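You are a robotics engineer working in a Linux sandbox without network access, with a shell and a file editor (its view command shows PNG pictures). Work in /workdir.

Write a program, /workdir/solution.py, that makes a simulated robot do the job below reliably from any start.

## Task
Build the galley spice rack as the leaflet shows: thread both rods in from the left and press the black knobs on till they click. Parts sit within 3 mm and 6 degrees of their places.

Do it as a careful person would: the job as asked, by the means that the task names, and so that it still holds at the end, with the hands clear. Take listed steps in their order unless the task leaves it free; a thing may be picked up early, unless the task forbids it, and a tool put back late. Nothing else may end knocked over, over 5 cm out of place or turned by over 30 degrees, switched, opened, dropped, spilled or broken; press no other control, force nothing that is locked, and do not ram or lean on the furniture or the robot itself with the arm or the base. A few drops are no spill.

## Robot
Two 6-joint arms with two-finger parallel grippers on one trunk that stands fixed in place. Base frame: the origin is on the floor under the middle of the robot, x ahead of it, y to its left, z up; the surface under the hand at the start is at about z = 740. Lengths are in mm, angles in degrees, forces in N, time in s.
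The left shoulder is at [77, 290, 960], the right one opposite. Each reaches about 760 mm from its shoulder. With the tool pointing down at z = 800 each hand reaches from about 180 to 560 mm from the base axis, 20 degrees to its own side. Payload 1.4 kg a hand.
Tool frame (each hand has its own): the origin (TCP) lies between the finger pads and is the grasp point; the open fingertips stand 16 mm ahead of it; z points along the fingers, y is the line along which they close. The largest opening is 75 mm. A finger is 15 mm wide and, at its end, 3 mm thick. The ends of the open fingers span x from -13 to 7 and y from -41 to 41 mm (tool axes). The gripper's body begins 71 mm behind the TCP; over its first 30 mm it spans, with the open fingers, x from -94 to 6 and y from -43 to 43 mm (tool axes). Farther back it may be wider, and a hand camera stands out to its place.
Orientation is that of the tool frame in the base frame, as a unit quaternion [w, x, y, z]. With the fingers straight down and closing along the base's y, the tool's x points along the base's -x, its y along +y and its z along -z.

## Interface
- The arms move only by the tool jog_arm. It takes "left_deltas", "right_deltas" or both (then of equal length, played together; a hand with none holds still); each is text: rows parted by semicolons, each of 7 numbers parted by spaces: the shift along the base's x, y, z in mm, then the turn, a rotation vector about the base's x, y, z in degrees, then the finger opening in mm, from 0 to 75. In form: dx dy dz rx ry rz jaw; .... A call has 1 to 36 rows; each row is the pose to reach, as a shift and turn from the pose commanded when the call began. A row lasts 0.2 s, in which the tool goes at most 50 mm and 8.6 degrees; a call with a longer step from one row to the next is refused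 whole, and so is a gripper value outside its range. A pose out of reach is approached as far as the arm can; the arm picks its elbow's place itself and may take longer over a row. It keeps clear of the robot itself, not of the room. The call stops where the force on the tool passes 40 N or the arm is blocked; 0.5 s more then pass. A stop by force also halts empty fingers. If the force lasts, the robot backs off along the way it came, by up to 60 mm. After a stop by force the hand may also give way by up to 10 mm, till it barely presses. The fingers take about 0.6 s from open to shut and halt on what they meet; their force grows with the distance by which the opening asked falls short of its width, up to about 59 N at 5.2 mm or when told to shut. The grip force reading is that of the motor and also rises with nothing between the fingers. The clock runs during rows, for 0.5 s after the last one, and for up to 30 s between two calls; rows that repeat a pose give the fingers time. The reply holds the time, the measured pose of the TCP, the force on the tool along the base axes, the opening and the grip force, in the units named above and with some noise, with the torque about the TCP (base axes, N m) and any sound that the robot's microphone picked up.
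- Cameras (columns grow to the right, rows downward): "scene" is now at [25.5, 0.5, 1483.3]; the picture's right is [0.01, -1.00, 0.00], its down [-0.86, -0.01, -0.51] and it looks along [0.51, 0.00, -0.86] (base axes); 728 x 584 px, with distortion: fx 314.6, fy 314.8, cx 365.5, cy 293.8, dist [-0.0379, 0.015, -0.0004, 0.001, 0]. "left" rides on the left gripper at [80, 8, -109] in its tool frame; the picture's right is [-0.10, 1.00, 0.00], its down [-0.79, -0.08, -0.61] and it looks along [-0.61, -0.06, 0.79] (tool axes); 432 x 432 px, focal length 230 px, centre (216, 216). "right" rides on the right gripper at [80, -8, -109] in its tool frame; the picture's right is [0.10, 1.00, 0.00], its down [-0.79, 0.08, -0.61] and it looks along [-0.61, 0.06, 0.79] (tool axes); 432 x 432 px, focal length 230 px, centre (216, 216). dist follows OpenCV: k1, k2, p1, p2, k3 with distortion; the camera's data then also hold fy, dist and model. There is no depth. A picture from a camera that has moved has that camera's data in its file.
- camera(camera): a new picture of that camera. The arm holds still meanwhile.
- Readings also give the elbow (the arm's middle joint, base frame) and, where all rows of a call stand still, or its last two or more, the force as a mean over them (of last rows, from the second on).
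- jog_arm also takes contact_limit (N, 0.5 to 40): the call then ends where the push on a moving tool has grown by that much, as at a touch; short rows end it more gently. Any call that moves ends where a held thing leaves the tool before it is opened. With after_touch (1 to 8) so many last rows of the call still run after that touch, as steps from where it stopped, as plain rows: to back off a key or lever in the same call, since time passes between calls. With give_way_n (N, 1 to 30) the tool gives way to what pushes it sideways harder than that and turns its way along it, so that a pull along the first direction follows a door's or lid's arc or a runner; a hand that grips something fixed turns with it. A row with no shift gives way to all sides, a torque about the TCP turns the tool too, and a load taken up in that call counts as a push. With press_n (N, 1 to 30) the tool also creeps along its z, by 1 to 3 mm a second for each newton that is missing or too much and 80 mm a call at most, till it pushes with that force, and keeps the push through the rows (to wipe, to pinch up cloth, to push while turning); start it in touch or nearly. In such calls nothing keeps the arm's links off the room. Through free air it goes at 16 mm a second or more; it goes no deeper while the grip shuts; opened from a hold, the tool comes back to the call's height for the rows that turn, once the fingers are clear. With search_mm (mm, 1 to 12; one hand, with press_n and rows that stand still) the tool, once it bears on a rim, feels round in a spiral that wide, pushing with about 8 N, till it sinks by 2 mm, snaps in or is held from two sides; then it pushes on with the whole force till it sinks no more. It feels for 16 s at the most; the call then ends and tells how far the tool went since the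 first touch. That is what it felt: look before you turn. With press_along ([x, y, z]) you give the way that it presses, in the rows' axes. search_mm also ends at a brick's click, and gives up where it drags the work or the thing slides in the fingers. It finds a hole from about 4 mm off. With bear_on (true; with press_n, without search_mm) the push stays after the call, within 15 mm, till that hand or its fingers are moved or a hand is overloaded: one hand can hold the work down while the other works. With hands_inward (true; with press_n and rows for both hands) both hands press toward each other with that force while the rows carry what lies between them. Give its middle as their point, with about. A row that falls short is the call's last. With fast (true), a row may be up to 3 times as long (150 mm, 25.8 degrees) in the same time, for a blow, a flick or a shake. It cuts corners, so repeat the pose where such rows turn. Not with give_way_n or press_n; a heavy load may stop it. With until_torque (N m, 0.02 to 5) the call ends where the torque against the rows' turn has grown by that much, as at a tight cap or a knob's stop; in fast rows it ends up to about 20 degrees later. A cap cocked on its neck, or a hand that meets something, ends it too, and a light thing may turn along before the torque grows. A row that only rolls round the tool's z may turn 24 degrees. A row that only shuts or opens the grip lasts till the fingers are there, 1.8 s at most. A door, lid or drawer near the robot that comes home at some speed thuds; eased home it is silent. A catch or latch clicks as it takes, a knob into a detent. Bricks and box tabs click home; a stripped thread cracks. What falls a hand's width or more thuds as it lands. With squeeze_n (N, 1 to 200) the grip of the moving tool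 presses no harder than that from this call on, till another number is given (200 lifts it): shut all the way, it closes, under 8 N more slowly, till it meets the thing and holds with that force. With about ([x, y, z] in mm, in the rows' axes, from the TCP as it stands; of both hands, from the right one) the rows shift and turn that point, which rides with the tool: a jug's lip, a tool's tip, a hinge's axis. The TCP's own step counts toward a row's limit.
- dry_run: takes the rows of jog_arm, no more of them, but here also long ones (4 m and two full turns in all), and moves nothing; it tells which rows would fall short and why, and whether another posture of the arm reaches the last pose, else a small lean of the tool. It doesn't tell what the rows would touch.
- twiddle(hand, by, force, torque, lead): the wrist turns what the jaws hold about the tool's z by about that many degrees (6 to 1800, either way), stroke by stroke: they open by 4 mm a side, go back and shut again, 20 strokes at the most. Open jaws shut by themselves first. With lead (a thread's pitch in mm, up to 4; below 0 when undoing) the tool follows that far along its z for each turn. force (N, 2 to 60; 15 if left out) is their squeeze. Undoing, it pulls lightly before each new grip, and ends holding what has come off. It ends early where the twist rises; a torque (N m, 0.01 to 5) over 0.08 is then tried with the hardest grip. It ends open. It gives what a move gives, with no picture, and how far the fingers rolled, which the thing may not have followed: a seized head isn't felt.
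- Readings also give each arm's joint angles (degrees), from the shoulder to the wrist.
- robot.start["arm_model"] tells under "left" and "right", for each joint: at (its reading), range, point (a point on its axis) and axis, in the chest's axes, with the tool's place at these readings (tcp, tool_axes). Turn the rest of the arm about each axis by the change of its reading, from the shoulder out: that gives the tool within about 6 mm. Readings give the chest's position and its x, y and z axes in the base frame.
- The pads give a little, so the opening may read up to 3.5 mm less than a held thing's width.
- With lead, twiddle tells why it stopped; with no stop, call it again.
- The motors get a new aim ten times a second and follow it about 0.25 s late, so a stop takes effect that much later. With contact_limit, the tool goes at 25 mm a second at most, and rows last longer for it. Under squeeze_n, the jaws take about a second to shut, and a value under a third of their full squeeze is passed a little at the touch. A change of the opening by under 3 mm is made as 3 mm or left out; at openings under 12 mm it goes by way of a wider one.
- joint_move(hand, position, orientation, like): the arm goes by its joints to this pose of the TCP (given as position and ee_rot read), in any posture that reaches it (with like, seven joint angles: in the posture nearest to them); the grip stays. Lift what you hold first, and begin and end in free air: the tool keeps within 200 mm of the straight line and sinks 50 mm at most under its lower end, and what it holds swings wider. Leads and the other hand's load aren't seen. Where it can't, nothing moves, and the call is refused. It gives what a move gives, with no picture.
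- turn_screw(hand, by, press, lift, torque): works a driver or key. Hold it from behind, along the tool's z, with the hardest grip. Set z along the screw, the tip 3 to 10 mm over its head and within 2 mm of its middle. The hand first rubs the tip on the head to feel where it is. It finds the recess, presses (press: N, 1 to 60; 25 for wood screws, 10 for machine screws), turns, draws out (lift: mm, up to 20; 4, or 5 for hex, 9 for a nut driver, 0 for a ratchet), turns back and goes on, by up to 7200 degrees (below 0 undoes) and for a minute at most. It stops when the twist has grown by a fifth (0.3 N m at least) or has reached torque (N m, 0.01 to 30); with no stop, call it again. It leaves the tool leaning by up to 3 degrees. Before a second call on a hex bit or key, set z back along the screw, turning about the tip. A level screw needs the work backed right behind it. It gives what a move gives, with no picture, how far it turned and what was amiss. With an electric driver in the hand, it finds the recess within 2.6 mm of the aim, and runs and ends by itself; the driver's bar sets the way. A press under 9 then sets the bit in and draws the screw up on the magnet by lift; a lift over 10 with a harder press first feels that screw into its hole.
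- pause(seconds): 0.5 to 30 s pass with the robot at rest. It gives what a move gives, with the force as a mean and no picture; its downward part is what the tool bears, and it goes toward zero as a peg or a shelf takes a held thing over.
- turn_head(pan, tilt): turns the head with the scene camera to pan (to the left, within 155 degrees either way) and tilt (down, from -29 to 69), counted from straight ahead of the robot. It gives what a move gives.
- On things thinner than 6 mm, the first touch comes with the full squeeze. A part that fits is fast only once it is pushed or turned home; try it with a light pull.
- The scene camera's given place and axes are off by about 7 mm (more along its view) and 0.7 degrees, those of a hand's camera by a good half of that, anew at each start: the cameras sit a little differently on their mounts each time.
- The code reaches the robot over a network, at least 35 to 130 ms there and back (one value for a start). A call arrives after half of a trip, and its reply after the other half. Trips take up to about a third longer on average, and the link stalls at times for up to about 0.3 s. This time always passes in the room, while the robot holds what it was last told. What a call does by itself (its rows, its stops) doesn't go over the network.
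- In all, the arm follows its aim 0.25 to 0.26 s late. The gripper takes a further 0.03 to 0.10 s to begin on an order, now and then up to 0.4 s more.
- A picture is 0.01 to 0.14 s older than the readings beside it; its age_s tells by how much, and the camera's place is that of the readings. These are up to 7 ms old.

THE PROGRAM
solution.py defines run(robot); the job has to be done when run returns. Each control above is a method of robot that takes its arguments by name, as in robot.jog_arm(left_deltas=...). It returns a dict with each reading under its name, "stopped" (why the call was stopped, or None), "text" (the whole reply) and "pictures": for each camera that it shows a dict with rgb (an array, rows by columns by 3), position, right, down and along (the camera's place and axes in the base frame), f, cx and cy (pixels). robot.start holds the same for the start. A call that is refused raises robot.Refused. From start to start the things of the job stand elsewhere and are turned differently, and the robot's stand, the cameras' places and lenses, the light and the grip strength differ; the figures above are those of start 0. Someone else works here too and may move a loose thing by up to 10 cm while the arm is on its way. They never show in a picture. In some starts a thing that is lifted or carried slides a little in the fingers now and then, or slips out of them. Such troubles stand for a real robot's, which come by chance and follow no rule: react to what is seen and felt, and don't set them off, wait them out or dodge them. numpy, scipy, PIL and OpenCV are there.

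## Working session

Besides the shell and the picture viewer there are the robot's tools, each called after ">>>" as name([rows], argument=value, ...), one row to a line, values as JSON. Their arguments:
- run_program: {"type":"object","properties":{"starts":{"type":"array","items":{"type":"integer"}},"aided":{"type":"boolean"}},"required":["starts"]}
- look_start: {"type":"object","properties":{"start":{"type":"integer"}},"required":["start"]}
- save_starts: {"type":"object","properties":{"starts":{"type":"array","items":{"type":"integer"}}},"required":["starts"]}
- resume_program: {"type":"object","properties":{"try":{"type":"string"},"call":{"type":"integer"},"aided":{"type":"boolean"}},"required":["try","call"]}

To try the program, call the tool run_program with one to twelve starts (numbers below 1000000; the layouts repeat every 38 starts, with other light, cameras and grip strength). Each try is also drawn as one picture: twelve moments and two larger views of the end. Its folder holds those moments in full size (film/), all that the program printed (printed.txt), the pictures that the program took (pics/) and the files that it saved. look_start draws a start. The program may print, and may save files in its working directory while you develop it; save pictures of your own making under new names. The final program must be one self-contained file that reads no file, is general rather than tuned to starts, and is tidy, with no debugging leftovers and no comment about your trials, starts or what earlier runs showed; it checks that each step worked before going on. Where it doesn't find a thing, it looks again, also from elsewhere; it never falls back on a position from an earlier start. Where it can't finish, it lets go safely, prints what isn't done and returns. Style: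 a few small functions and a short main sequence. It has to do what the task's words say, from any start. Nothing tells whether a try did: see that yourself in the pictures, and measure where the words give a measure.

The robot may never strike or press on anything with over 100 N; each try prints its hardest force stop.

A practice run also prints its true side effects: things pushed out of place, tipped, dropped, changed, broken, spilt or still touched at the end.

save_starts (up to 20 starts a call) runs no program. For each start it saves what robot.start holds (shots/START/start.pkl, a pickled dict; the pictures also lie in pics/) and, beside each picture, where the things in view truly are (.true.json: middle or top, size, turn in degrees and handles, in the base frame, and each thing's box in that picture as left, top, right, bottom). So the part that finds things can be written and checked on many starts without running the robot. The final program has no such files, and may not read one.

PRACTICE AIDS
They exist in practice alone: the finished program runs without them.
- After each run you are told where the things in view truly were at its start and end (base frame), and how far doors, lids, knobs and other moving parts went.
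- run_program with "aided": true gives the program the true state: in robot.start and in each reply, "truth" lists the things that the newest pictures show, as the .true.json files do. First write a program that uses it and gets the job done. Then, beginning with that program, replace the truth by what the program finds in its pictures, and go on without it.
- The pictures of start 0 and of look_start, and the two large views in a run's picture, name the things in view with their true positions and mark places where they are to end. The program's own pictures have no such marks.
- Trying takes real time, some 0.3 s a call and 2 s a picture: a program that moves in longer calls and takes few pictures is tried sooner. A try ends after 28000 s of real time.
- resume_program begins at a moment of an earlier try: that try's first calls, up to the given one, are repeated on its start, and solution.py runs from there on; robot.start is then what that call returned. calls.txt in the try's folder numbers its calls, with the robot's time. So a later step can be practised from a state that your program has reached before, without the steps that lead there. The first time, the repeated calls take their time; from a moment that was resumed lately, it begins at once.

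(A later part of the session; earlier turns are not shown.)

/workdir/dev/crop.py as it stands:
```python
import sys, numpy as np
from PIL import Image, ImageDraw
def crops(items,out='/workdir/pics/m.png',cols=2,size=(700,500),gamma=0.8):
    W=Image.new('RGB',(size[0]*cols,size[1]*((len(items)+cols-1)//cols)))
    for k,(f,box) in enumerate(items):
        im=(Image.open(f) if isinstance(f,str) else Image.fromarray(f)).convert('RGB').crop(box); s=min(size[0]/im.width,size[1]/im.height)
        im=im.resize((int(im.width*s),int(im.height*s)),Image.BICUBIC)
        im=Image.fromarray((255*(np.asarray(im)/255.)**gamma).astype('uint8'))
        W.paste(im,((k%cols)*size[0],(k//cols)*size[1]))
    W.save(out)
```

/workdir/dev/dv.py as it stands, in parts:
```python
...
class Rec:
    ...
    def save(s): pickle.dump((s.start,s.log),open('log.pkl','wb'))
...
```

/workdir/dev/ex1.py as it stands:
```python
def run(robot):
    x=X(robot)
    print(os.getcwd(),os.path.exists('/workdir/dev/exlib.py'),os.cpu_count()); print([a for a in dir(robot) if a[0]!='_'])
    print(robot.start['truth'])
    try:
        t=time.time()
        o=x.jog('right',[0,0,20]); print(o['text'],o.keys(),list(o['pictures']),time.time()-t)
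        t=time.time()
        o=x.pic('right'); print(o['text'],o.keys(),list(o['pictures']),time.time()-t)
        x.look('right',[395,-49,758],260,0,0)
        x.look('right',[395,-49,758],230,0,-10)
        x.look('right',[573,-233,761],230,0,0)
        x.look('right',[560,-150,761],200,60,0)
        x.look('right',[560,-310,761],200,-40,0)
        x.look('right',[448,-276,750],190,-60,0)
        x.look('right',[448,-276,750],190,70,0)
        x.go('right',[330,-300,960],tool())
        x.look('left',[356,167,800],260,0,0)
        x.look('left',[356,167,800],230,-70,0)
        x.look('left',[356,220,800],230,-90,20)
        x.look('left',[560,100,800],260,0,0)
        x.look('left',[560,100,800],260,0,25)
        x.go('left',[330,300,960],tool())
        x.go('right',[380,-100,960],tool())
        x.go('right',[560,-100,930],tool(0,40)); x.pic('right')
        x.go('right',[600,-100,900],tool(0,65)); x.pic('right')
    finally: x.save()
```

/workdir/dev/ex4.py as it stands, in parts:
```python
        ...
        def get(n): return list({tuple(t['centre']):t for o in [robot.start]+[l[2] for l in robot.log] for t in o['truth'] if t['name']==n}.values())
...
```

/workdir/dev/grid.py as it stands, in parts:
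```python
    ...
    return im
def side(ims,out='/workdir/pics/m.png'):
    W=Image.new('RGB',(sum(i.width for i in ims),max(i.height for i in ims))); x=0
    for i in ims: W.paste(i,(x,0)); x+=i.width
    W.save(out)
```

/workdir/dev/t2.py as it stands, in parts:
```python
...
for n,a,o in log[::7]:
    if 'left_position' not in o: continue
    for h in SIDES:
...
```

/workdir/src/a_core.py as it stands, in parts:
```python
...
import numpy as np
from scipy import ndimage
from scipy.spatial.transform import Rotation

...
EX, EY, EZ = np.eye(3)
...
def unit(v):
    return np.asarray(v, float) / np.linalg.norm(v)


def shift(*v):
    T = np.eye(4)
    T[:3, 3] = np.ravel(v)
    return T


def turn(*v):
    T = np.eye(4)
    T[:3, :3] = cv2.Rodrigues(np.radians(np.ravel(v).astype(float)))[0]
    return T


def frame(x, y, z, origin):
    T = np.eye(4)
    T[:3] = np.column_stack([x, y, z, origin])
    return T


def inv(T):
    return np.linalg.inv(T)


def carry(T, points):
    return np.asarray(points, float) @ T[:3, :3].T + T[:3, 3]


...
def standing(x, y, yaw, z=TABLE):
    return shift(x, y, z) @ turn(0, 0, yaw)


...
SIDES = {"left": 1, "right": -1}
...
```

>>> run_program(starts=[4,9,16], aided=true)

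```text
start 4: the program ran to its end; ended at 487 s after 272 calls; force stops 0; side effects: none; picture: runs/010_start4/film.png
truly, at the start (base frame, mm): spice rack base middle [395.0, -49.0, 749.0], turned 103.0 degrees; rack upright middle [363.0, 219.0, 797.0], turned -90.0 degrees; rack upright middle [363.0, 167.0, 797.0], turned -90.0 degrees; rack upright middle [363.0, 115.0, 797.0], turned -90.0 degrees; rack back board middle [553.0, 44.0, 788.0], turned -76.0 degrees; guard rail rod middle [549.0, -234.0, 761.0], turned -96.0 degrees; guard rail rod middle [597.0, -238.0, 761.0], turned -96.0 degrees; rail end knob middle [493.0, -171.0, 750.0], turned 126.0 degrees; rail end knob middle [448.0, -276.0, 750.0], turned 115.0 degrees; battery gauge middle [430.0, 390.0, 759.0], turned -90.0 degrees; charging outlet middle [515.0, 400.0, 760.0], turned -90.0 degrees; switch panel middle [470.0, 585.0, 765.0], turned -90.0 degrees; power outlet middle [515.0, 330.0, 760.0], turned -90.0 degrees; rail rest middle [573.0, -233.0, 751.0], turned -96.0 degrees; upright holder middle [356.0, 167.0, 751.0], turned -90.0 degrees; dimmer unit middle [590.0, 400.0, 762.0], turned -90.0 degrees
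truly, at the end (base frame, mm): spice rack base middle [395.0, -49.0, 749.0], turned 103.0 degrees; rack upright middle [363.0, 219.0, 797.0], turned -90.0 degrees; rack upright middle [363.0, 167.0, 797.0], turned -90.0 degrees; rack upright middle [363.0, 115.0, 797.0], turned -90.0 degrees; rack back board middle [553.0, 44.0, 788.0], turned -76.0 degrees; guard rail rod middle [549.0, -234.0, 761.0], turned -96.0 degrees; guard rail rod middle [597.0, -238.0, 761.0], turned -96.0 degrees; rail end knob middle [493.0, -171.0, 750.0], turned 126.0 degrees; rail end knob middle [448.0, -276.0, 750.0], turned 115.0 degrees; battery gauge middle [430.0, 390.0, 759.0], turned -90.0 degrees; upright holder middle [356.0, 167.0, 751.0], turned -90.0 degrees; charging outlet middle [515.0, 400.0, 760.0], turned -90.0 degrees; power outlet middle [515.0, 330.0, 760.0], turned -90.0 degrees; switch panel middle [470.0, 585.0, 765.0], turned -90.0 degrees; dimmer unit middle [590.0, 400.0, 762.0], turned -90.0 degrees; dimmer knob middle [590.0, 330.0, 750.0], turned -90.0 degrees

start 9: the program ran to its end; ended at 484 s after 273 calls; force stops 0; side effects: none; picture: runs/010_start9/film.png
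truly, at the start (base frame, mm): spice rack base middle [387.0, -104.0, 749.0], turned -37.0 degrees; rack upright middle [390.0, 155.0, 797.0], turned -75.0 degrees; rack upright middle [403.0, 105.0, 797.0], turned -75.0 degrees; rack upright middle [416.0, 54.0, 797.0], turned -75.0 degrees; rack back board middle [544.0, 153.0, 788.0], turned -72.0 degrees; guard rail rod middle [544.0, -170.0, 761.0], turned -88.0 degrees; guard rail rod middle [592.0, -168.0, 761.0], turned -88.0 degrees; rail end knob middle [364.0, -243.0, 750.0], turned 110.0 degrees; rail end knob middle [524.0, -315.0, 750.0], turned 103.0 degrees; battery gauge middle [430.0, 390.0, 759.0], turned -90.0 degrees; rail rest middle [568.0, -166.0, 751.0], turned -88.0 degrees; charging outlet middle [515.0, 400.0, 760.0], turned -90.0 degrees; switch panel middle [470.0, 585.0, 765.0], turned -90.0 degrees; power outlet middle [515.0, 330.0, 760.0], turned -90.0 degrees; upright holder middle [396.0, 103.0, 751.0], turned -75.0 degrees; dimmer unit middle [590.0, 400.0, 762.0], turned -90.0 degrees
truly, at the end (base frame, mm): spice rack base middle [387.0, -104.0, 749.0], turned -37.0 degrees; rack upright middle [390.0, 155.0, 797.0], turned -75.0 degrees; rack upright middle [403.0, 105.0, 797.0], turned -75.0 degrees; rack upright middle [416.0, 54.0, 797.0], turned -75.0 degrees; rack back board middle [544.0, 153.0, 788.0], turned -72.0 degrees; guard rail rod middle [544.0, -170.0, 761.0], turned -88.0 degrees; guard rail rod middle [592.0, -168.0, 761.0], turned -88.0 degrees; rail end knob middle [364.0, -243.0, 750.0], turned 110.0 degrees; rail end knob middle [524.0, -315.0, 750.0], turned 103.0 degrees; battery gauge middle [430.0, 390.0, 759.0], turned -90.0 degrees; charging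 outlet middle [515.0, 400.0, 760.0], turned -90.0 degrees; power outlet middle [515.0, 330.0, 760.0], turned -90.0 degrees; switch panel middle [470.0, 585.0, 765.0], turned -90.0 degrees; upright holder middle [396.0, 103.0, 751.0], turned -75.0 degrees; dimmer unit middle [590.0, 400.0, 762.0], turned -90.0 degrees; dimmer knob middle [590.0, 330.0, 750.0], turned -90.0 degrees

start 16: the program ran to its end; ended at 483 s after 272 calls; force stops 0; side effects: none; picture: runs/010_start16/film.png
truly, at the start (base frame, mm): spice rack base middle [331.0, -53.0, 749.0], turned -17.0 degrees; rack upright middle [433.0, 284.0, 797.0], turned -120.0 degrees; rack upright middle [407.0, 239.0, 797.0], turned -120.0 degrees; rack upright middle [381.0, 194.0, 797.0], turned -120.0 degrees; rack back board middle [549.0, 91.0, 788.0], turned -58.0 degrees; guard rail rod middle [544.0, -168.0, 761.0], turned -99.0 degrees; guard rail rod middle [592.0, -175.0, 761.0], turned -99.0 degrees; rail end knob middle [369.0, -156.0, 750.0], turned 82.0 degrees; rail end knob middle [319.0, -221.0, 750.0], turned 71.0 degrees; upright holder middle [401.0, 243.0, 751.0], turned -120.0 degrees; back board holder middle [549.0, 91.0, 752.0], turned -58.0 degrees; rail rest middle [568.0, -169.0, 751.0], turned -99.0 degrees; power outlet middle [515.0, 380.0, 760.0], turned -90.0 degrees; battery gauge middle [430.0, 440.0, 759.0], turned -90.0 degrees; dimmer knob middle [590.0, 380.0, 750.0], turned -90.0 degrees; charging outlet middle [515.0, 450.0, 760.0], turned -90.0 degrees
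truly, at the end (base frame, mm): spice rack base middle [331.0, -53.0, 749.0], turned -17.0 degrees; rack upright middle [433.0, 284.0, 797.0], turned -120.0 degrees; rack upright middle [407.0, 239.0, 797.0], turned -120.0 degrees; rack upright middle [381.0, 194.0, 797.0], turned -120.0 degrees; rack back board middle [549.0, 91.0, 788.0], turned -58.0 degrees; guard rail rod middle [544.0, -168.0, 761.0], turned -99.0 degrees; guard rail rod middle [592.0, -175.0, 761.0], turned -99.0 degrees; rail end knob middle [369.0, -156.0, 750.0], turned 82.0 degrees; rail end knob middle [319.0, -221.0, 750.0], turned 71.0 degrees; battery gauge middle [430.0, 440.0, 759.0], turned -90.0 degrees; upright holder middle [401.0, 243.0, 751.0], turned -120.0 degrees; power outlet middle [515.0, 380.0, 760.0], turned -90.0 degrees; charging outlet middle [515.0, 450.0, 760.0], turned -90.0 degrees; switch panel middle [470.0, 635.0, 765.0], turned -90.0 degrees; dimmer knob middle [590.0, 380.0, 750.0], turned -90.0 degrees; dimmer unit middle [590.0, 450.0, 762.0], turned -90.0 degrees
```

```bash
cd /workdir; cat > dev/ld.py <<'E'
import pickle,sys,glob,numpy as np
np.set_printoptions(precision=2,suppress=True,linewidth=170)
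def load(run):
    st,log=pickle.load(open(f'/workdir/runs/{run}/log.pkl','rb'))
    last=st; P=[]
    for i,(n,a,o) in enumerate(log):
        if 'left_position' in o: last=o
        if n=='camera' and a['camera']!='scene': P.append(dict(i=i+1,hand=a['camera'],pic=o['pictures'][a['camera']],read=last,truth=o.get('truth')))
    return st,log,P
def truths(st,log):
    return list({(t['name'],tuple(t['centre'])):t for o in [st]+[l[2] for l in log] for t in o.get('truth',[])}.values())
def sheet(ims,cols,scale=1,out='/workdir/pics/m.png',labels=None):
    import cv2
    ims=[cv2.resize(i,None,fx=scale,fy=scale,interpolation=cv2.INTER_AREA if scale<1 else cv2.INTER_CUBIC) if scale!=1 else i.copy() for i in ims]
    h=max(i.shape[0] for i in ims);w=max(i.shape[1] for i in ims); W=np.zeros((h*((len(ims)+cols-1)//cols),w*cols,3),'uint8')
    for k,i in enumerate(ims):
        if labels: cv2.putText(i,str(labels[k]),(3,14),0,0.5,(255,255,0),1)
        W[(k//cols)*h:(k//cols)*h+i.shape[0],(k%cols)*w:(k%cols)*w+i.shape[1]]=i
    cv2.imwrite(out,W[...,::-1])
E
python3 -c "
import sys; sys.path.insert(0,'dev')
from ld import *
st,log,P=load('010_start9')
I=list(range(16,30))+list(range(51,65))
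sheet([P[i]['pic']['rgb'][:270] for i in I],7,0.6,labels=I)
"
```

```text
(no output)
```

View /workdir/pics/m.png

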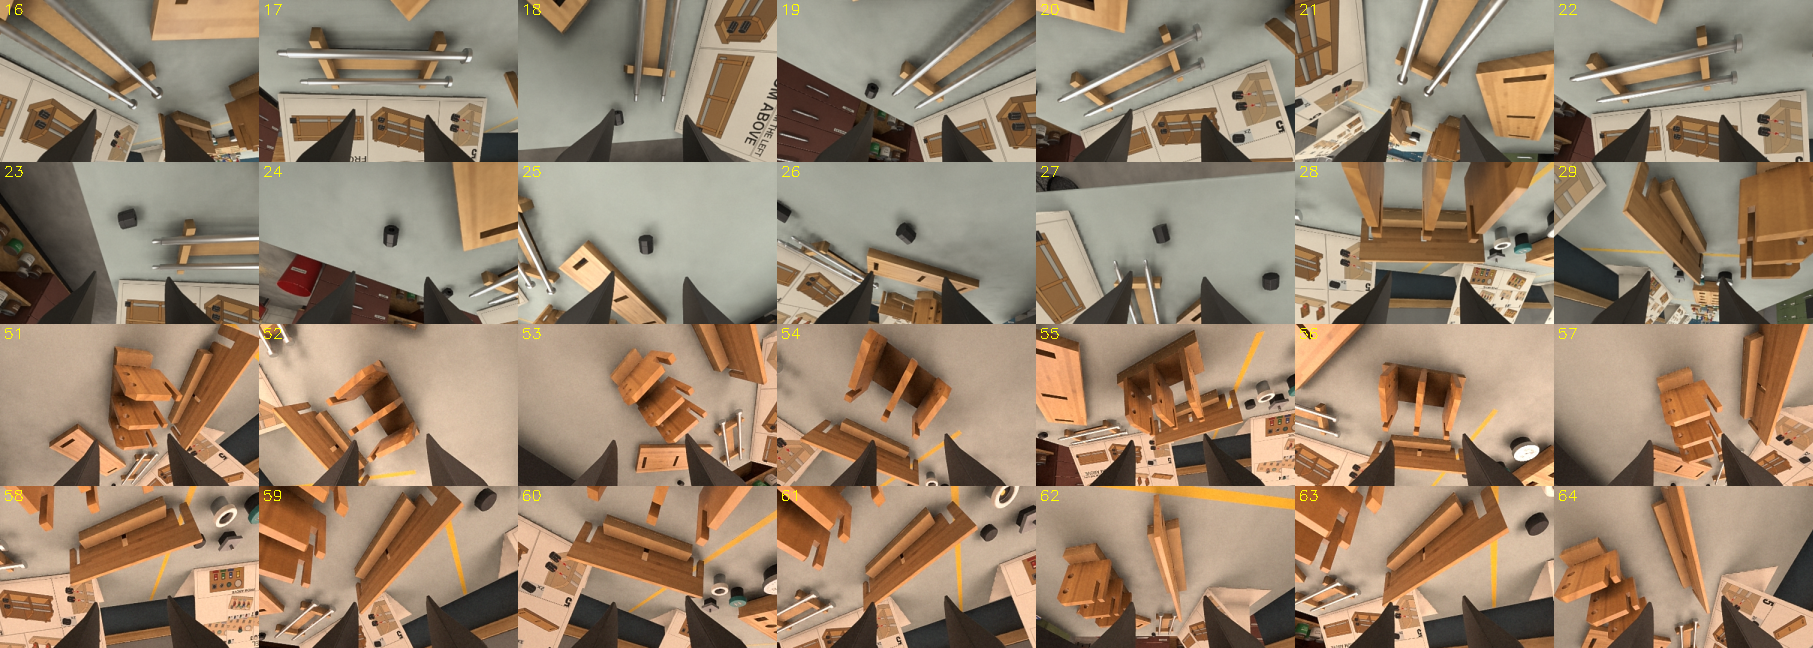

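```bash
cd /workdir; python3 -c "
import sys; sys.path.insert(0,'dev')
from ld import *
from crop import *
st,log,P=load('010_start9')
g=lambda i:P[i]['pic']['rgb']
crops([(g(17),(15,30,375,160)),(g(60),(70,15,340,150)),(g(17),(20,60,110,120)),(g(17),(290,45,370,110))],cols=2,size=(800,400),out='pics/a.png')
crops([(g(24),(195,95,245,150)),(g(19),(135,125,185,175)),(g(26),(190,95,240,145)),(g(23),(185,70,235,120))],cols=4,size=(400,400),out='pics/b.png',gamma=.55)
a=Image.open('pics/a.png');b=Image.open('pics/b.png');W=Image.new('RGB',(1600,1200));W.paste(a,(0,0));W.paste(b,(0,800));W.save('pics/m.png')
"
```

```text
(no output)
```

View /workdir/pics/m.png

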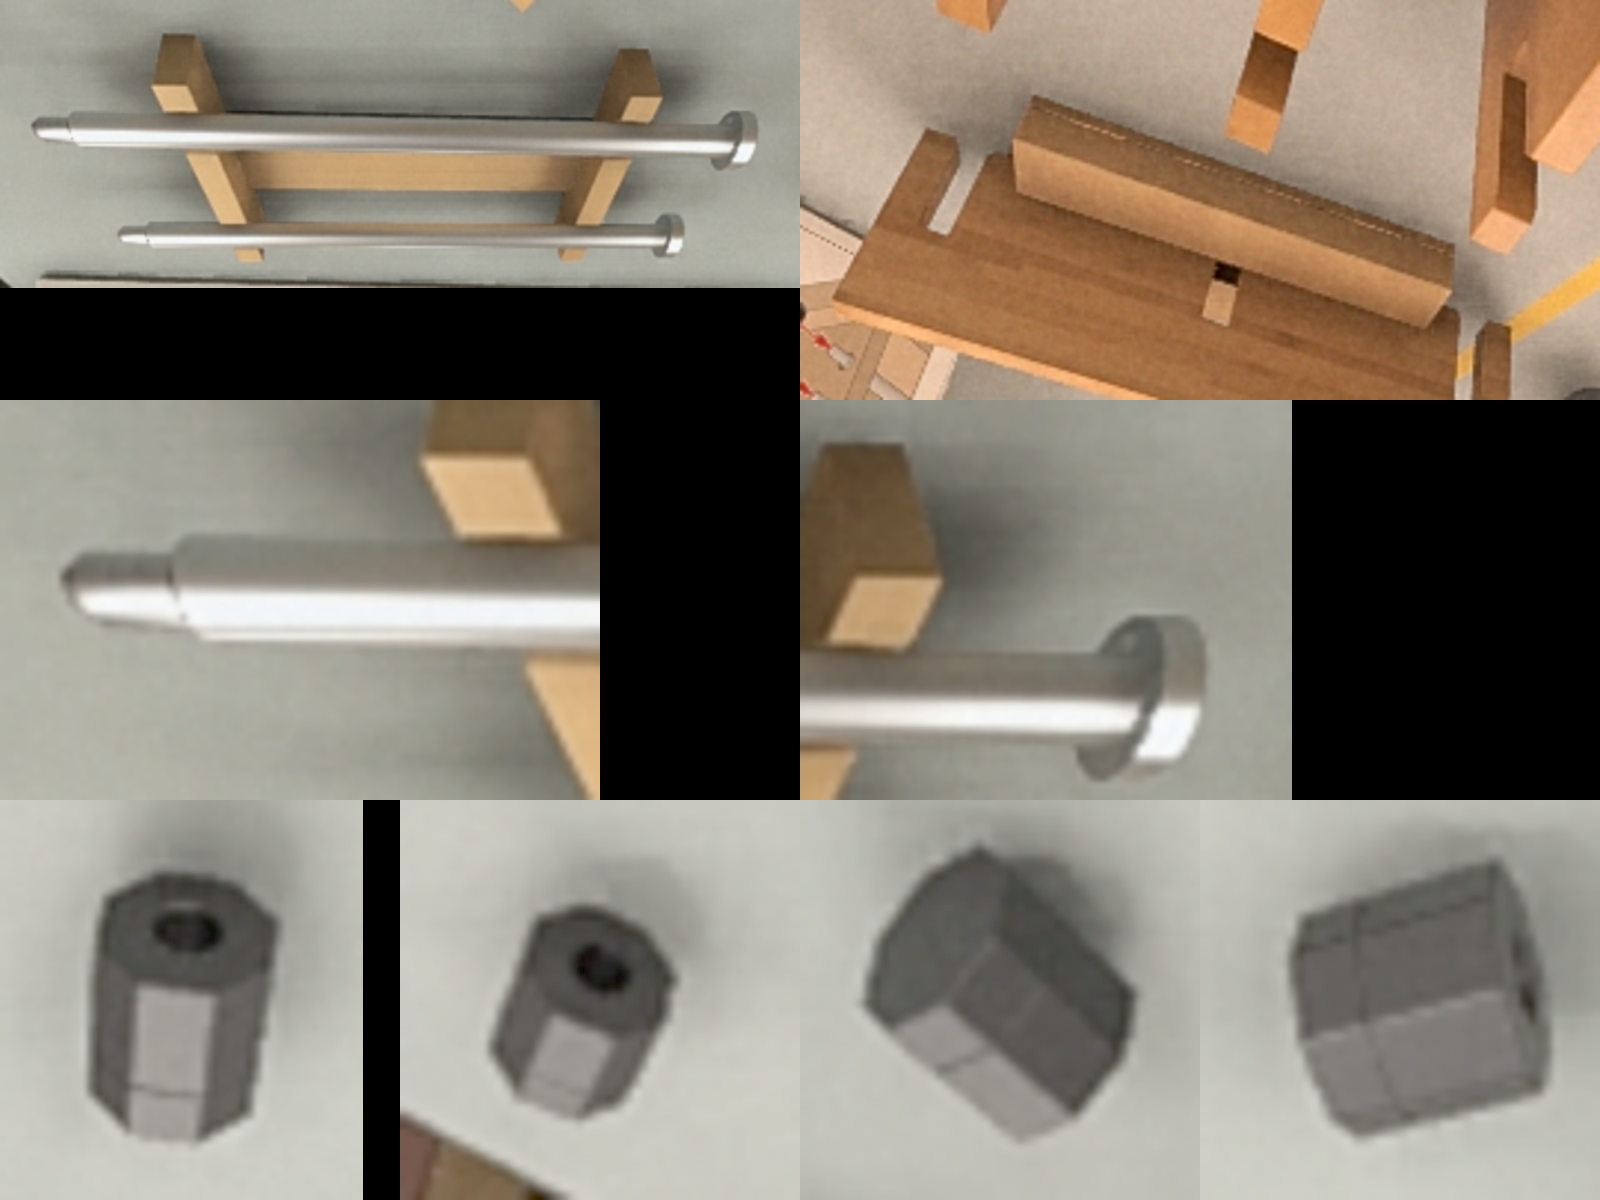

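```bash
cd /workdir
python3 - <<'E'
s=open('/workdir/src/a_core.py').read()
s=s.replace("from scipy import ndimage\n","from scipy.spatial import ConvexHull, cKDTree\n")
open('/workdir/src/a_core.py','w').write(s)
E
cat > src/c_shapes.py <<'E'


# ---------------------------------------------------------------- shapes of the parts

ALONG_X = frame(EY, EZ, EX, [0, 0, 0])
ALONG_Y = frame(EX, EZ, -EY, [0, 0, 0])


def oblong(u0, u1, v0, v1):
    return [(u0, v0), (u1, v0), (u1, v1), (u0, v1)]


def ring(radius, u=0.0, v=0.0, n=24):
    a = (np.arange(n) + 0.5) * 2 * np.pi / n
    return np.c_[u + radius * np.cos(a), v + radius * np.sin(a)]


class Shape:
    """Sample points on a thing's edges, and convex blocks that hide what is behind them."""

    def __init__(self, stuff, spacing=3.0):
        self.stuff, self.spacing = stuff, spacing
        self.rows, self.blocks = [], []

    def edge(self, a, b, face1, face2, smooth=False, count=None):
        length = np.linalg.norm(b - a)
        n = max(1, int(round(length / self.spacing)))
        for k in range(n):
            self.rows.append([*(a + (b - a) * (k + 0.5) / n), *unit(b - a), *face1, *face2, length / n, smooth])

    def prism(self, outline, lo, hi, T=np.eye(4), ends=(1, 1), sides="sharp", pieces=None):
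        """An outline (anticlockwise; clockwise for a hole) drawn out from lo to hi."""
        low, high = (carry(T, np.c_[outline, np.full(len(outline), w)]) for w in (lo, hi))
        axis = T[:3, 2]
        faces = [unit(np.cross(b - a, axis)) for a, b in zip(low, np.roll(low, -1, 0))]
        for k, face in enumerate(faces):
            after = (k + 1) % len(faces)
            if ends[0]:
                self.edge(low[k], low[after], -axis, face)
            if ends[1]:
                self.edge(high[k], high[after], axis, face)
            if sides:
                self.edge(low[k], high[k], faces[k - 1], face, sides == "smooth")
        for piece in [outline] if pieces is None else pieces:
            self.block([p for w in (lo, hi) for p in carry(T, np.c_[piece, np.full(len(piece), w)])])
        return self

    def hole(self, outline, lo, hi, T=np.eye(4), ends=(1, 1)):
        return self.prism(outline[::-1], lo, hi, T, ends, sides=None, pieces=[])

    def block(self, corners):
        hull = ConvexHull(corners)
        self.blocks.append((np.unique(hull.equations.round(5), axis=0), hull.points[hull.vertices]))
        return self

    def done(self):
        rows = np.array(self.rows).reshape(-1, 14)
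        self.points, self.tangents, self.face1, self.face2 = (rows[:, k:k + 3] for k in (0, 3, 6, 9))
        self.lengths, self.smooth = rows[:, 12], rows[:, 13] > 0
        self.corners = np.vstack([corners for _, corners in self.blocks])
        return self
E
cat > src/d_look.py <<'E'


# ---------------------------------------------------------------- pictures

def pick(image, uv):
    """Values of an image at points (..., 2), between pixels too."""
    flat = uv.reshape(-1, 2).astype(np.float32)
    flat = np.vstack([flat, np.zeros((-len(flat) % 256, 2), np.float32)]).reshape(-1, 256, 2)
    values = cv2.remap(image, flat, None, cv2.INTER_LINEAR, borderMode=cv2.BORDER_REPLICATE)
    return values.reshape(-1, *image.shape[2:])[:uv[..., 0].size].reshape(*uv.shape[:-1], *image.shape[2:])


def blurred(image, sigma):
    return cv2.GaussianBlur(image, (0, 0), sigma)


def slopes(image):
    return [cv2.Sobel(image, cv2.CV_32F, dx, 1 - dx, scale=0.125) for dx in (1, 0)]


def table_tint(rgb):
    """The colour of the bench, which is the commonest one in a picture from above."""
    pixels = blurred(rgb[:190].astype(np.float32), 2).reshape(-1, 3) + 1
    pixels = pixels[pixels.mean(1) > np.percentile(pixels.mean(1), 25)]
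    hues = np.log(pixels[:, [0, 2]] / pixels[:, [1]])
    counts, a, b = np.histogram2d(*hues.T, 60, [[-0.6, 0.6]] * 2)
    i, j = np.unravel_index(blurred(counts, 1.5).argmax(), counts.shape)
    tint = np.median(pixels[np.abs(hues - [a[i] + 0.01, b[j] + 0.01]).max(1) < 0.04], 0)
    return tint / tint.mean()


class Picture:
    """A hand camera's picture with maps of wood, of black things and of edges."""

    def __init__(self, shot, tint):
        self.f, self.centre = shot["f"], np.array([shot["cx"], shot["cy"]]) - 0.5
        self.rgb = (shot["rgb"] / tint).astype(np.float32)
        self.size = np.array(self.rgb.shape[1::-1])
        r, g, b = cv2.split(blurred(self.rgb, 0.7))
        self.light = (r + g + b) / 3
        warmth = (r - b) / (r + b + 12)
        wood = np.clip((warmth - 0.12) / 0.1, 0, 1)
        level = np.percentile(self.light[:200], 65)
        black = np.clip((0.66 - self.light / level) / 0.2, 0, 1) * (1 - wood)
        self.stuff = {"wood": wood, "black": black, "steel": 1 - wood}
        self.maps = {}

    def project(self, camera, points):
        local = (points - camera[:3, 3]) @ camera[:3, :3]
        return self.centre + self.f * local[..., :2] / np.maximum(local[..., 2:], 1)

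    def rays(self, camera, uv):
        return np.c_[(uv - self.centre) / self.f, np.ones(len(uv))] @ camera[:3, :3].T

    def edge_map(self, stuff, sigma):
        """Per pixel: the way out of that stuff (2 values) and the lie of edges (2 values)."""
        if (stuff, sigma) not in self.maps:
            gx, gy = slopes(blurred(self.rgb, 0.7))
            a, b = (gx * gx - gy * gy).mean(2), (2 * gx * gy).mean(2)
            strength = np.hypot(a, b) + (0.035 * (self.light + 20)) ** 2
            lie = [blurred(c / strength, sigma) * np.hypot(sigma, 1.2) * 0.7 for c in (a, b)]
            out = [-c * np.hypot(sigma, 0.6) * 2.5 for c in slopes(blurred(self.stuff[stuff], sigma))]
            self.maps[stuff, sigma] = cv2.merge(out + lie)
        return self.maps[stuff, sigma]

    def merit(self, stuff, sigma, uv, normal, bare):
        """How well points lie on edges; bare ones should also part the stuff from something else."""
        m = pick(self.edge_map(stuff, sigma), uv)
        nx, ny = normal[..., 0], normal[..., 1]
        lie = np.clip(m[..., 2] * (nx * nx - ny * ny) + m[..., 3] * 2 * nx * ny, -0.3, 1)
        out = np.clip(m[..., 0] * nx + m[..., 1] * ny, -0.5, 1)
        inside = ((uv > 0) & (uv < self.size - 1)).all(-1)
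        return inside * np.where(bare, 0.7 * out + 0.3 * lie, 0.5 * lie)

    def find_edges(self, stuff, uv, normal, outline, bare, spread):
        """For each point the offset along its normal to the likeliest edge, and that edge's worth."""
        reach = min(3 * spread.max() + 2.5, 12)
        steps = np.arange(-np.ceil(reach), np.ceil(reach) + 0.1, 0.5)
        at = uv[:, None] + steps[:, None] * normal[:, None]
        along = normal[:, None, ::-1] * [1, -1]
        colour = sum(pick(self.rgb, at + k * along) for k in (-1, 0, 1)) / 3
        colour = (colour[:, :-2] + 2 * colour[:, 1:-1] + colour[:, 2:]) / 4
        slope = np.linalg.norm(colour[:, 2:] - colour[:, :-2], axis=2) / np.sqrt(3)
        steps, made = steps[2:-2], pick(self.stuff[stuff], at)
        before, after = np.pad(made, ((0, 0), (1, 1)), "edge")[:, :-6], np.pad(made, ((0, 0), (1, 1)), "edge")[:, 6:]
        worth = np.tanh(slope / (colour[:, 1:-1].mean(2) + 20) / 0.07)
        worth *= np.where(outline[:, None], before, np.minimum(before, after) if stuff == "wood" else 1)
        worth *= np.where(bare[:, None], 0.25 + 0.75 * np.clip(before - after, 0, 1), 1)
        peak = (slope[:, 1:-1] >= slope[:, :-2]) & (slope[:, 1:-1] > slope[:, 2:])
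        score = peak * worth[:, 1:-1] * np.sqrt(slope[:, 1:-1]) * np.exp(-0.5 * (steps[1:-1] / spread[:, None]) ** 2)
        i, k = np.arange(len(uv)), score.argmax(1) + 1
        a, b, c = slope[i, k - 1], slope[i, k], slope[i, k + 1]
        offset = steps[k] + 0.25 * (c - a) / np.maximum(2 * b - a - c, 1e-6)
        return np.where(score.max(1) > 0, offset, 0), worth[i, k] * (score.max(1) > 1e-3)


def crossing(eye, targets, planes, margin):
    """Where the lines from the eye (0) to the targets (1) enter and leave a convex block."""
    start = planes[:, :3] @ eye + planes[:, 3] - margin
    rate = (targets - eye) @ planes[:, :3].T
    t = -start / np.where(np.abs(rate) < 1e-9, 1e-9, rate)
    return np.where(rate <= -1e-9, t, 0).max(1), np.where(rate > -1e-9, t, np.inf).min(1)


def obstructed(eye, targets, placed, beyond=False):
    """Which targets have one of the placed shapes before them (or anywhere on their ray)."""
    hit = np.zeros(len(targets), bool)
    for shape, T, margin in placed:
        back = inv(T)
        local_eye, local = carry(back, eye), carry(back, targets)
        lo, hi = shape.corners.min(0), shape.corners.max(0)
        first, last = crossing(local_eye, local, np.r_[np.c_[np.eye(3), -hi], np.c_[-np.eye(3), lo]], margin)
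        near = np.flatnonzero((first < last) & ~hit & (beyond | (first < 1)))
        for planes, _ in shape.blocks if len(near) else []:
            first, last = crossing(local_eye, local[near], planes, margin)
            hit[near] |= (first < last) & (beyond | (first < 1))
    return hit


class Edges:
    """The edge points of one placed shape that a camera should see."""

    def __init__(self, picture, camera, shape, T, placed):
        eye = camera[:3, 3]
        sight = carry(inv(T), eye) - shape.points
        front1, front2 = ((face * sight).sum(1) > 0 for face in (shape.face1, shape.face2))
        points = carry(T, shape.points)
        uv = picture.project(camera, points)
        keep = np.where(shape.smooth, front1 != front2, front1 | front2)
        keep &= ((uv > 3) & (uv < picture.size - 4)).all(1) & ((points - eye) @ camera[:3, 2] > 30)
        keep[keep] = ~obstructed(eye, points[keep], placed)
        self.stuff, self.local, self.index = shape.stuff, shape.points[keep], np.flatnonzero(keep)
        points, uv, self.outline = points[keep], uv[keep], (front1 != front2)[keep]
        along = picture.project(camera, points + shape.tangents[keep] @ T[:3, :3].T * 0.1) - uv
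        span = np.linalg.norm(along, axis=1) + 1e-9
        normal = along[:, ::-1] * [1, -1] / span[:, None]
        outward = picture.project(camera, points + (shape.face1 + shape.face2)[keep] @ T[:3, :3].T * 0.1) - uv
        self.normal = normal * np.where((normal * outward).sum(1) < 0, -1, 1)[:, None]
        self.weight = np.minimum(span * 10 * shape.lengths[keep] / 4, 1)
        alike = [p for p in placed if p[0].stuff == shape.stuff]
        beside = eye + picture.rays(camera, uv + 2.5 * self.normal)
        self.bare = self.outline & ~obstructed(eye, beside, alike, beyond=True)
        if shape.stuff == "steel":
            self.bare = self.outline & obstructed(eye, beside, [p for p in placed if p[0].stuff == "wood"], True)
        self.crowded = np.zeros(len(uv), bool)
        if len(uv) > 1:
            i, j = cKDTree(uv).query_pairs(4.0, output_type="ndarray").T
            apart = np.abs(((uv[i] - uv[j]) * self.normal[i]).sum(1))
            close = (np.abs((self.normal[i] * self.normal[j]).sum(1)) > 0.96) & (apart < 2.5)
            close &= np.abs((shape.tangents[keep][i] * unit_rows(self.local[i] - self.local[j])).sum(1)) < 0.95
            self.crowded[i[close]] = self.crowded[j[close]] = True
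        self.weight = self.weight * np.where(self.crowded, np.where(self.outline, 0.25, 0.02), 1)


def unit_rows(v):
    return v / (np.linalg.norm(v, axis=-1, keepdims=True) + 1e-9)


def image_motion(picture, camera, points):
    """How the points move in the picture (n, 2, 6) with a shift and a turn about the base's origin."""
    local = (points - camera[:3, 3]) @ camera[:3, :3]
    depth = local[:, 2, None, None]
    g = picture.f * (camera[:3, :2].T[None] - local[:, :2, None] / depth * camera[:3, 2]) / depth
    return np.concatenate([g, np.cross(points[:, None], g) * np.pi / 180], 2)


def twists(T):
    """Shifts along and turns about the axes of a frame, as motions about the base's origin (6 x 6)."""
    R = T[:3, :3]
    return np.block([[R, np.cross(T[:3, 3], R.T).T * np.pi / 180], [np.zeros((3, 3)), R]])


def nudge(step):
    return shift(step[:3]) @ turn(step[3:])
E
cat > dev/par.py <<'E'
# parametric shapes for measuring
D=dict(pitch=97.,sw=10.,sl=42.,sy=-7.,
 uh=85.,tl=16.,t0=-27.,t1=13.,s0=22.,s1=31.,sd=43.,cy=10.,cz=15.,hy=-29.,h1=26.,h2=56.,hr=5.6,uw=41.,ut=4.5,sc=1.5,
 nw=11.,nd=43.,nc=1.5,bt=3.5,bh=85.,bl=118.,
 rr=5.,pr=3.5,pl=13.,hl=5.,hR=9.,rl=227.,cl=2.5,
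 kr=9.5,kl=20.,kb=3.8,
 gw=4.5,rx=65.,rt=5.,rg=6.,rz=16.,rb=15.,rbz=6.,rh=22.,us=52.)
def shapes(D):
    d=type('d',(),D); S={}
    s=Shape('wood').prism(oblong(-118,118,-44,44),0,18)
    for k in (-1,0,1): s.hole(oblong(k*d.pitch-d.sw/2,k*d.pitch+d.sw/2,d.sy-d.sl/2,d.sy+d.sl/2),0,18,ends=(0,1))
    S['spice rack base']=s.done()
    w=d.uw
    out=[(-w,0),(d.t0,0),(d.t0,-d.tl),(d.t1,-d.tl),(d.t1,0),(w,0),(w,d.uh),(d.s1+d.sc,d.uh),(d.s1,d.uh-2*d.sc),(d.s1,d.sd),(d.s0,d.sd),(d.s0,d.uh-2*d.sc),(d.s0-d.sc,d.uh),(-w+d.cy,d.uh),(-w,d.uh-d.cz)]
    pieces=[[(-w,0),(d.s0,0),(d.s0,d.uh-2*d.sc),(d.s0-d.sc,d.uh),(-w+d.cy,d.uh),(-w,d.uh-d.cz)],oblong(0,w,0,d.sd),[(d.s1,0),(w,0),(w,d.uh),(d.s1+d.sc,d.uh),(d.s1,d.uh-2*d.sc)],oblong(d.t0,d.t1,-d.tl,5)]
    s=Shape('wood').prism(out,-d.ut,d.ut,ALONG_X,pieces=pieces)
    for z in (d.h1,d.h2): s.hole(ring(d.hr,d.hy,z,16),-d.ut,d.ut,ALONG_X)
    S['rack upright']=s.done()
    out=[(-d.bl,0)]
    for k in (-1,0,1):
        a,b=k*d.pitch-d.nw/2,k*d.pitch+d.nw/2; out+=[(a-d.nc,0),(a,2*d.nc),(a,d.nd),(b,d.nd),(b,2*d.nc),(b+d.nc,0)]
    out+=[(d.bl,0),(d.bl,d.bh),(-d.bl,d.bh)]
    e=[-d.bl]+[k*d.pitch+j*d.nw/2 for k in (-1,0,1) for j in (-1,1)]+[d.bl]
    pieces=[oblong(-d.bl,d.bl,d.nd,d.bh)]+[oblong(e[i],e[i+1],0,d.bh) for i in (0,2,4,6)]
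    S['rack back board']=Shape('wood').prism(out,-d.bt,d.bt,ALONG_Y,pieces=pieces).done()
    h=d.rl/2
    s=Shape('steel').prism(ring(d.hR),-h,-h+d.hl,ALONG_X,sides='smooth').prism(ring(d.rr),-h+d.hl,h-d.pl,ALONG_X,ends=(0,1),sides='smooth').prism(ring(d.pr),h-d.pl,h-d.cl,ALONG_X,ends=(0,0),sides='smooth').prism(ring(d.pr/2,n=12),h-d.cl,h,ALONG_X,ends=(0,1),sides=None)
    S['guard rail rod']=s.done()
    S['rail end knob']=Shape('black',2.0).prism(ring(d.kr/np.cos(np.pi/8),n=8),-d.kl/2,d.kl/2,ALONG_X).hole(ring(d.kb,n=12),-d.kl/2,d.kl/2,ALONG_X,ends=(0,1)).done()
    S['upright holder']=Shape('wood').prism(oblong(-75,75,-30,30),0,23).done()
    S['back board holder']=Shape('wood').prism([(-25,0),(25,0),(25,24),(d.gw,24),(d.gw,6),(-d.gw,6),(-d.gw,24),(-25,24)],-80,80,ALONG_X,pieces=[oblong(-25,25,0,6),oblong(-25,-d.gw,0,24),oblong(d.gw,25,0,24)]).done()
    s=Shape('wood')
    for k in (-1,1):
        g0,g1=24-d.rg,24+d.rg
        s.prism([(-40,0),(40,0),(40,d.rh),(g1,d.rh),(g1,d.rz),(g0,d.rz),(g0,d.rh),(-g0,d.rh),(-g0,d.rz),(-g1,d.rz),(-g1,d.rh),(-40,d.rh)],k*d.rx-d.rt,k*d.rx+d.rt,ALONG_X,pieces=[oblong(-40,40,0,d.rz),oblong(-40,-g1,0,d.rh),oblong(-g0,g0,0,d.rh),oblong(g1,40,0,d.rh)])
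    s.prism(oblong(-d.rb,d.rb,0,d.rbz),-d.rx+d.rt,d.rx-d.rt,ALONG_X,ends=(0,0))
    S['rail rest']=s.done()
    return S
def truepose(t,D):
    x,y,z=t['centre']; n=t['name']
    if n=='rack upright': return standing(x,y,t['yaw'],763)
    if n=='rack back board': return standing(x,y,t['yaw'],746)
    if n=='guard rail rod': return standing(x,y,t['yaw'],761)
    if n=='rail end knob': return standing(x,y,t['yaw'],749.5)
    return standing(x,y,t['yaw'])
def rough_gripper(w):
    s=Shape('grip')
    for k in (-1,1): s.block([(x,k*(w/2+y),z) for x,y,z in [(7,0,16),(-4,0,16),(7,3,16),(-4,3,16),(7,0,-75),(7,28,-60),(7,28,-75),(-90,0,-70),(-90,28,-70)]])
    s.block([(x,y,z) for x in (-94,8) for y in (-60,60) for z in (-68,-150)])
    return s.done()
E
cat > dev/cal.py <<'E'
import sys; sys.path.insert(0,'/workdir/dev')
from ld import *
for f in ['src/a_core.py','src/c_shapes.py','src/d_look.py','dev/par.py']: exec(open('/workdir/'+f).read())
def campose(p):
    T=frame(p['right'],p['down'],p['along'],p['position']); T[:3,:3]=Rotation.from_matrix(T[:3,:3]).as_matrix(); return T
def toolpose(o,h):
    w,*v=o[h+'_ee_rot']; T=shift(o[h+'_position']); T[:3,:3]=Rotation.from_quat([*v,w]).as_matrix(); return T
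rng=np.random.default_rng(0)
def fitcam(pic,C,bodies,extra,sig,coarse=True):
    placed=[(s,T,-0.3) for s,T in bodies]+extra
    if coarse:
      for rounds in range(2):
        E=[(Edges(pic,C,s,T,placed),T) for s,T in bodies if s.stuff=='wood']
        X=np.vstack([carry(T,e.local) for e,T in E]); N=np.vstack([e.normal for e,T in E]); B=np.concatenate([e.bare for e,T in E]); W=np.concatenate([e.weight for e,T in E])
        if len(X)<20: return C,0,0
        k=rng.choice(len(X),min(len(X),300),False,W/W.sum()); X,N,B=X[k],N[k],B[k]
        J=-image_motion(pic,C,X)@twists(C); uv=pic.project(C,X)
        mu=np.zeros(6); cov=np.diag(sig**2)*(1 if rounds==0 else .1)
        for sg,n in ((5,3000),(3,1000),(2,500),(1.5,400))[rounds:]:
            d=rng.multivariate_normal(mu,cov,n); sc=pic.merit('wood',sg,uv+np.einsum('nij,hj->hni',J,d),N,B).mean(1)
            top=d[np.argsort(-sc)[:15]]; mu=top[:4].mean(0); cov=np.cov((top).T)*.7+cov*.02
        C=C@nudge(mu)
    for it,sp in enumerate((3,2.5,2,1.5,1.2,1.2)):
        E=[(Edges(pic,C,s,T,placed),T) for s,T in bodies if s.stuff=='wood']
        H=np.diag(1/sig**2); g=np.zeros(6); tot=0; ok=0
        for e,T in E:
            if not len(e.local): continue
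            X=carry(T,e.local); r,w=pic.find_edges(e.stuff,pic.project(C,X),e.normal,e.outline,e.bare,np.full(len(X),sp))
            J=np.einsum('ni,nij->nj',e.normal,-image_motion(pic,C,X)@twists(C)); w=w*e.weight/(1+(r/(sp*.5))**2)
            H+=J.T@(J*w[:,None]); g+=J.T@(w*r); tot+=e.weight.sum(); ok+=w.sum()
        C=C@nudge(np.linalg.solve(H,g))
    return C,ok/max(tot,1),tot
def overlay(rgb,pic,C,bodies,extra,s=2):
    im=cv2.resize(rgb,None,fx=s,fy=s,interpolation=cv2.INTER_CUBIC); placed=[(a,T,-0.3) for a,T in bodies]+extra
    for a,T in bodies:
        e=Edges(pic,C,a,T,placed); uv=(pic.project(C,carry(T,e.local))+.5)*s-.5
        for p,b,o,c in zip(uv,e.bare,e.outline,e.crowded): cv2.circle(im,(int(round(p[0]*8)),int(round(p[1]*8))),6,(255,255,0) if c else (0,255,0) if b else (0,255,255) if o else (255,0,255),-1,cv2.LINE_AA,3)
    return im
if __name__=='__main__':
    import time
    S=shapes(D); OUT={}
    for run in ['010_start4','010_start9','010_start16']:
        st,log,P=load(run); tr=[t for t in truths(st,log) if t['name'] in S]
        bodies=[(S[t['name']],truepose(t,D)) for t in tr]
        tint={h:table_tint(st['pictures'][h]['rgb']) for h in SIDES}; print(tint)
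        res=[];t0=time.time()
        for i,p in enumerate(P):
            h=p['hand']; pic=Picture(p['pic'],tint[h]); C0=campose(p['pic']); T=toolpose(p['read'],h)
            if i in (0,35): print(h,(inv(T)@C0).round(3)[:3])
            gr=rough_gripper(p['read'][h+'_gripper_width'])
            C,q,n=fitcam(pic,C0,bodies,[(gr,T,5)],np.array([6,6,6,3,3,3.]))
            res.append((C,q,n,C0,T,h))
        print(time.time()-t0,[f'{r[1]:.2f}' for r in res])
        OUT[run]=(tr,res)
    pickle.dump(OUT,open('/workdir/dev/cal0.pkl','wb'))
    I=[0,5,17,52,55,60]
    sheet([overlay(P[i]['pic']['rgb'],Picture(P[i]['pic'],tint[P[i]['hand']]),res[i][0],bodies,[(rough_gripper(75),res[i][0]@inv(res[i][3])@res[i][4],3)])[:500] for i in I],2,labels=I)
E
python3 dev/cal.py
```

```text
{'left': array([0.99, 1.04, 0.97], dtype=float32), 'right': array([1.  , 1.03, 0.97], dtype=float32)}
right [[   0.1    -0.79   -0.61   79.45]
 [   0.99    0.08    0.06   -8.11]
 [  -0.     -0.61    0.79 -110.18]]
left [[  -0.1    -0.79   -0.61   79.64]
 [   0.99   -0.08   -0.06    7.84]
 [   0.     -0.61    0.79 -110.18]]
26.75150227546692 ['0.55', '0.60', '0.50', '0.48', '0.49', '0.55', '0.57', '0.55', '0.56', '0.59', '0.73', '0.55', '0.56', '0.59', '0.51', '0.50', '0.39', '0.46', '0.48', '0.33', '0.38', '0.43', '0.44', '0.46', '0.43', '0.44', '0.38', '0.42', '0.63', '0.61', '0.63', '0.63', '0.66', '0.60', '0.60', '0.59', '0.48', '0.49', '0.47', '0.51', '0.49', '0.51', '0.49', '0.48', '0.54', '0.33', '0.58', '0.50', '0.43', '0.49', '0.35', '0.59', '0.50', '0.51', '0.52', '0.49', '0.45', '0.55', '0.53', '0.56', '0.55', '0.47', '0.56', '0.52', '0.48', '0.47', '0.46', '0.47', '0.48', '0.48']
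{'left': array([1.13, 1.  , 0.87], dtype=float32), 'right': array([1.02, 1.03, 0.95], dtype=float32)}
right [[   0.1    -0.79   -0.61   79.52]
 [   0.99    0.08    0.06   -8.07]
 [  -0.     -0.61    0.79 -109.95]]
left [[  -0.1    -0.79   -0.61   80.08]
 [   0.99   -0.08   -0.06    7.74]
 [  -0.     -0.61    0.79 -109.5 ]]
27.37207317352295 ['0.55', '0.54', '0.49', '0.47', '0.55', '0.55', '0.56', '0.52', '0.48', '0.38', '0.54', '0.57', '0.54', '0.51', '0.61', '0.60', '0.46', '0.38', '0.40', '0.60', '0.33', '0.51', '0.35', '0.67', '0.50', '0.39', '0.54', '0.57', '0.53', '0.60', '0.52', '0.56', '0.59', '0.60', '0.62', '0.57', '0.34', '0.62', '0.62', '0.59', '0.47', '0.30', '0.47', '0.59', '0.44', '0.40', '0.51', '0.30', '0.62', '0.51', '0.64', '0.60', '0.61', '0.57', '0.64', '0.59', '0.58', '0.59', '0.60', '0.56', '0.61', '0.58', '0.55', '0.51', '0.56', '0.54', '0.55', '0.57', '0.54', '0.53']
{'left': array([1.01, 1.03, 0.95], dtype=float32), 'right': array([0.99, 1.04, 0.98], dtype=float32)}
right [[   0.1    -0.79   -0.61   79.41]
 [   0.99    0.08    0.06   -8.08]
 [   0.     -0.61    0.79 -110.02]]
left [[  -0.1    -0.79   -0.61   75.86]
 [   0.99   -0.08   -0.06    7.64]
 [  -0.     -0.61    0.79 -105.35]]
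25.55464458465576 ['0.48', '0.61', '0.48', '0.52', '0.60', '0.53', '0.59', '0.61', '0.61', '0.58', '0.63', '0.57', '0.40', '0.55', '0.60', '0.65', '0.57', '0.48', '0.57', '0.70', '0.47', '0.44', '0.41', '0.54', '0.61', '0.56', '0.51', '0.63', '0.48', '0.52', '0.55', '0.56', '0.53', '0.52', '0.54', '0.60', '0.64', '0.33', '0.48', '0.42', '0.67', '0.53', '0.55', '0.57', '0.61', '0.51', '0.64', '0.55', '0.58', '0.60', '0.52', '0.63', '0.61', '0.56', '0.58', '0.61', '0.65', '0.62', '0.53', '0.51', '0.53', '0.63', '0.60', '0.49', '0.57', '0.64', '0.62', '0.70', '0.66', '0.66']
```

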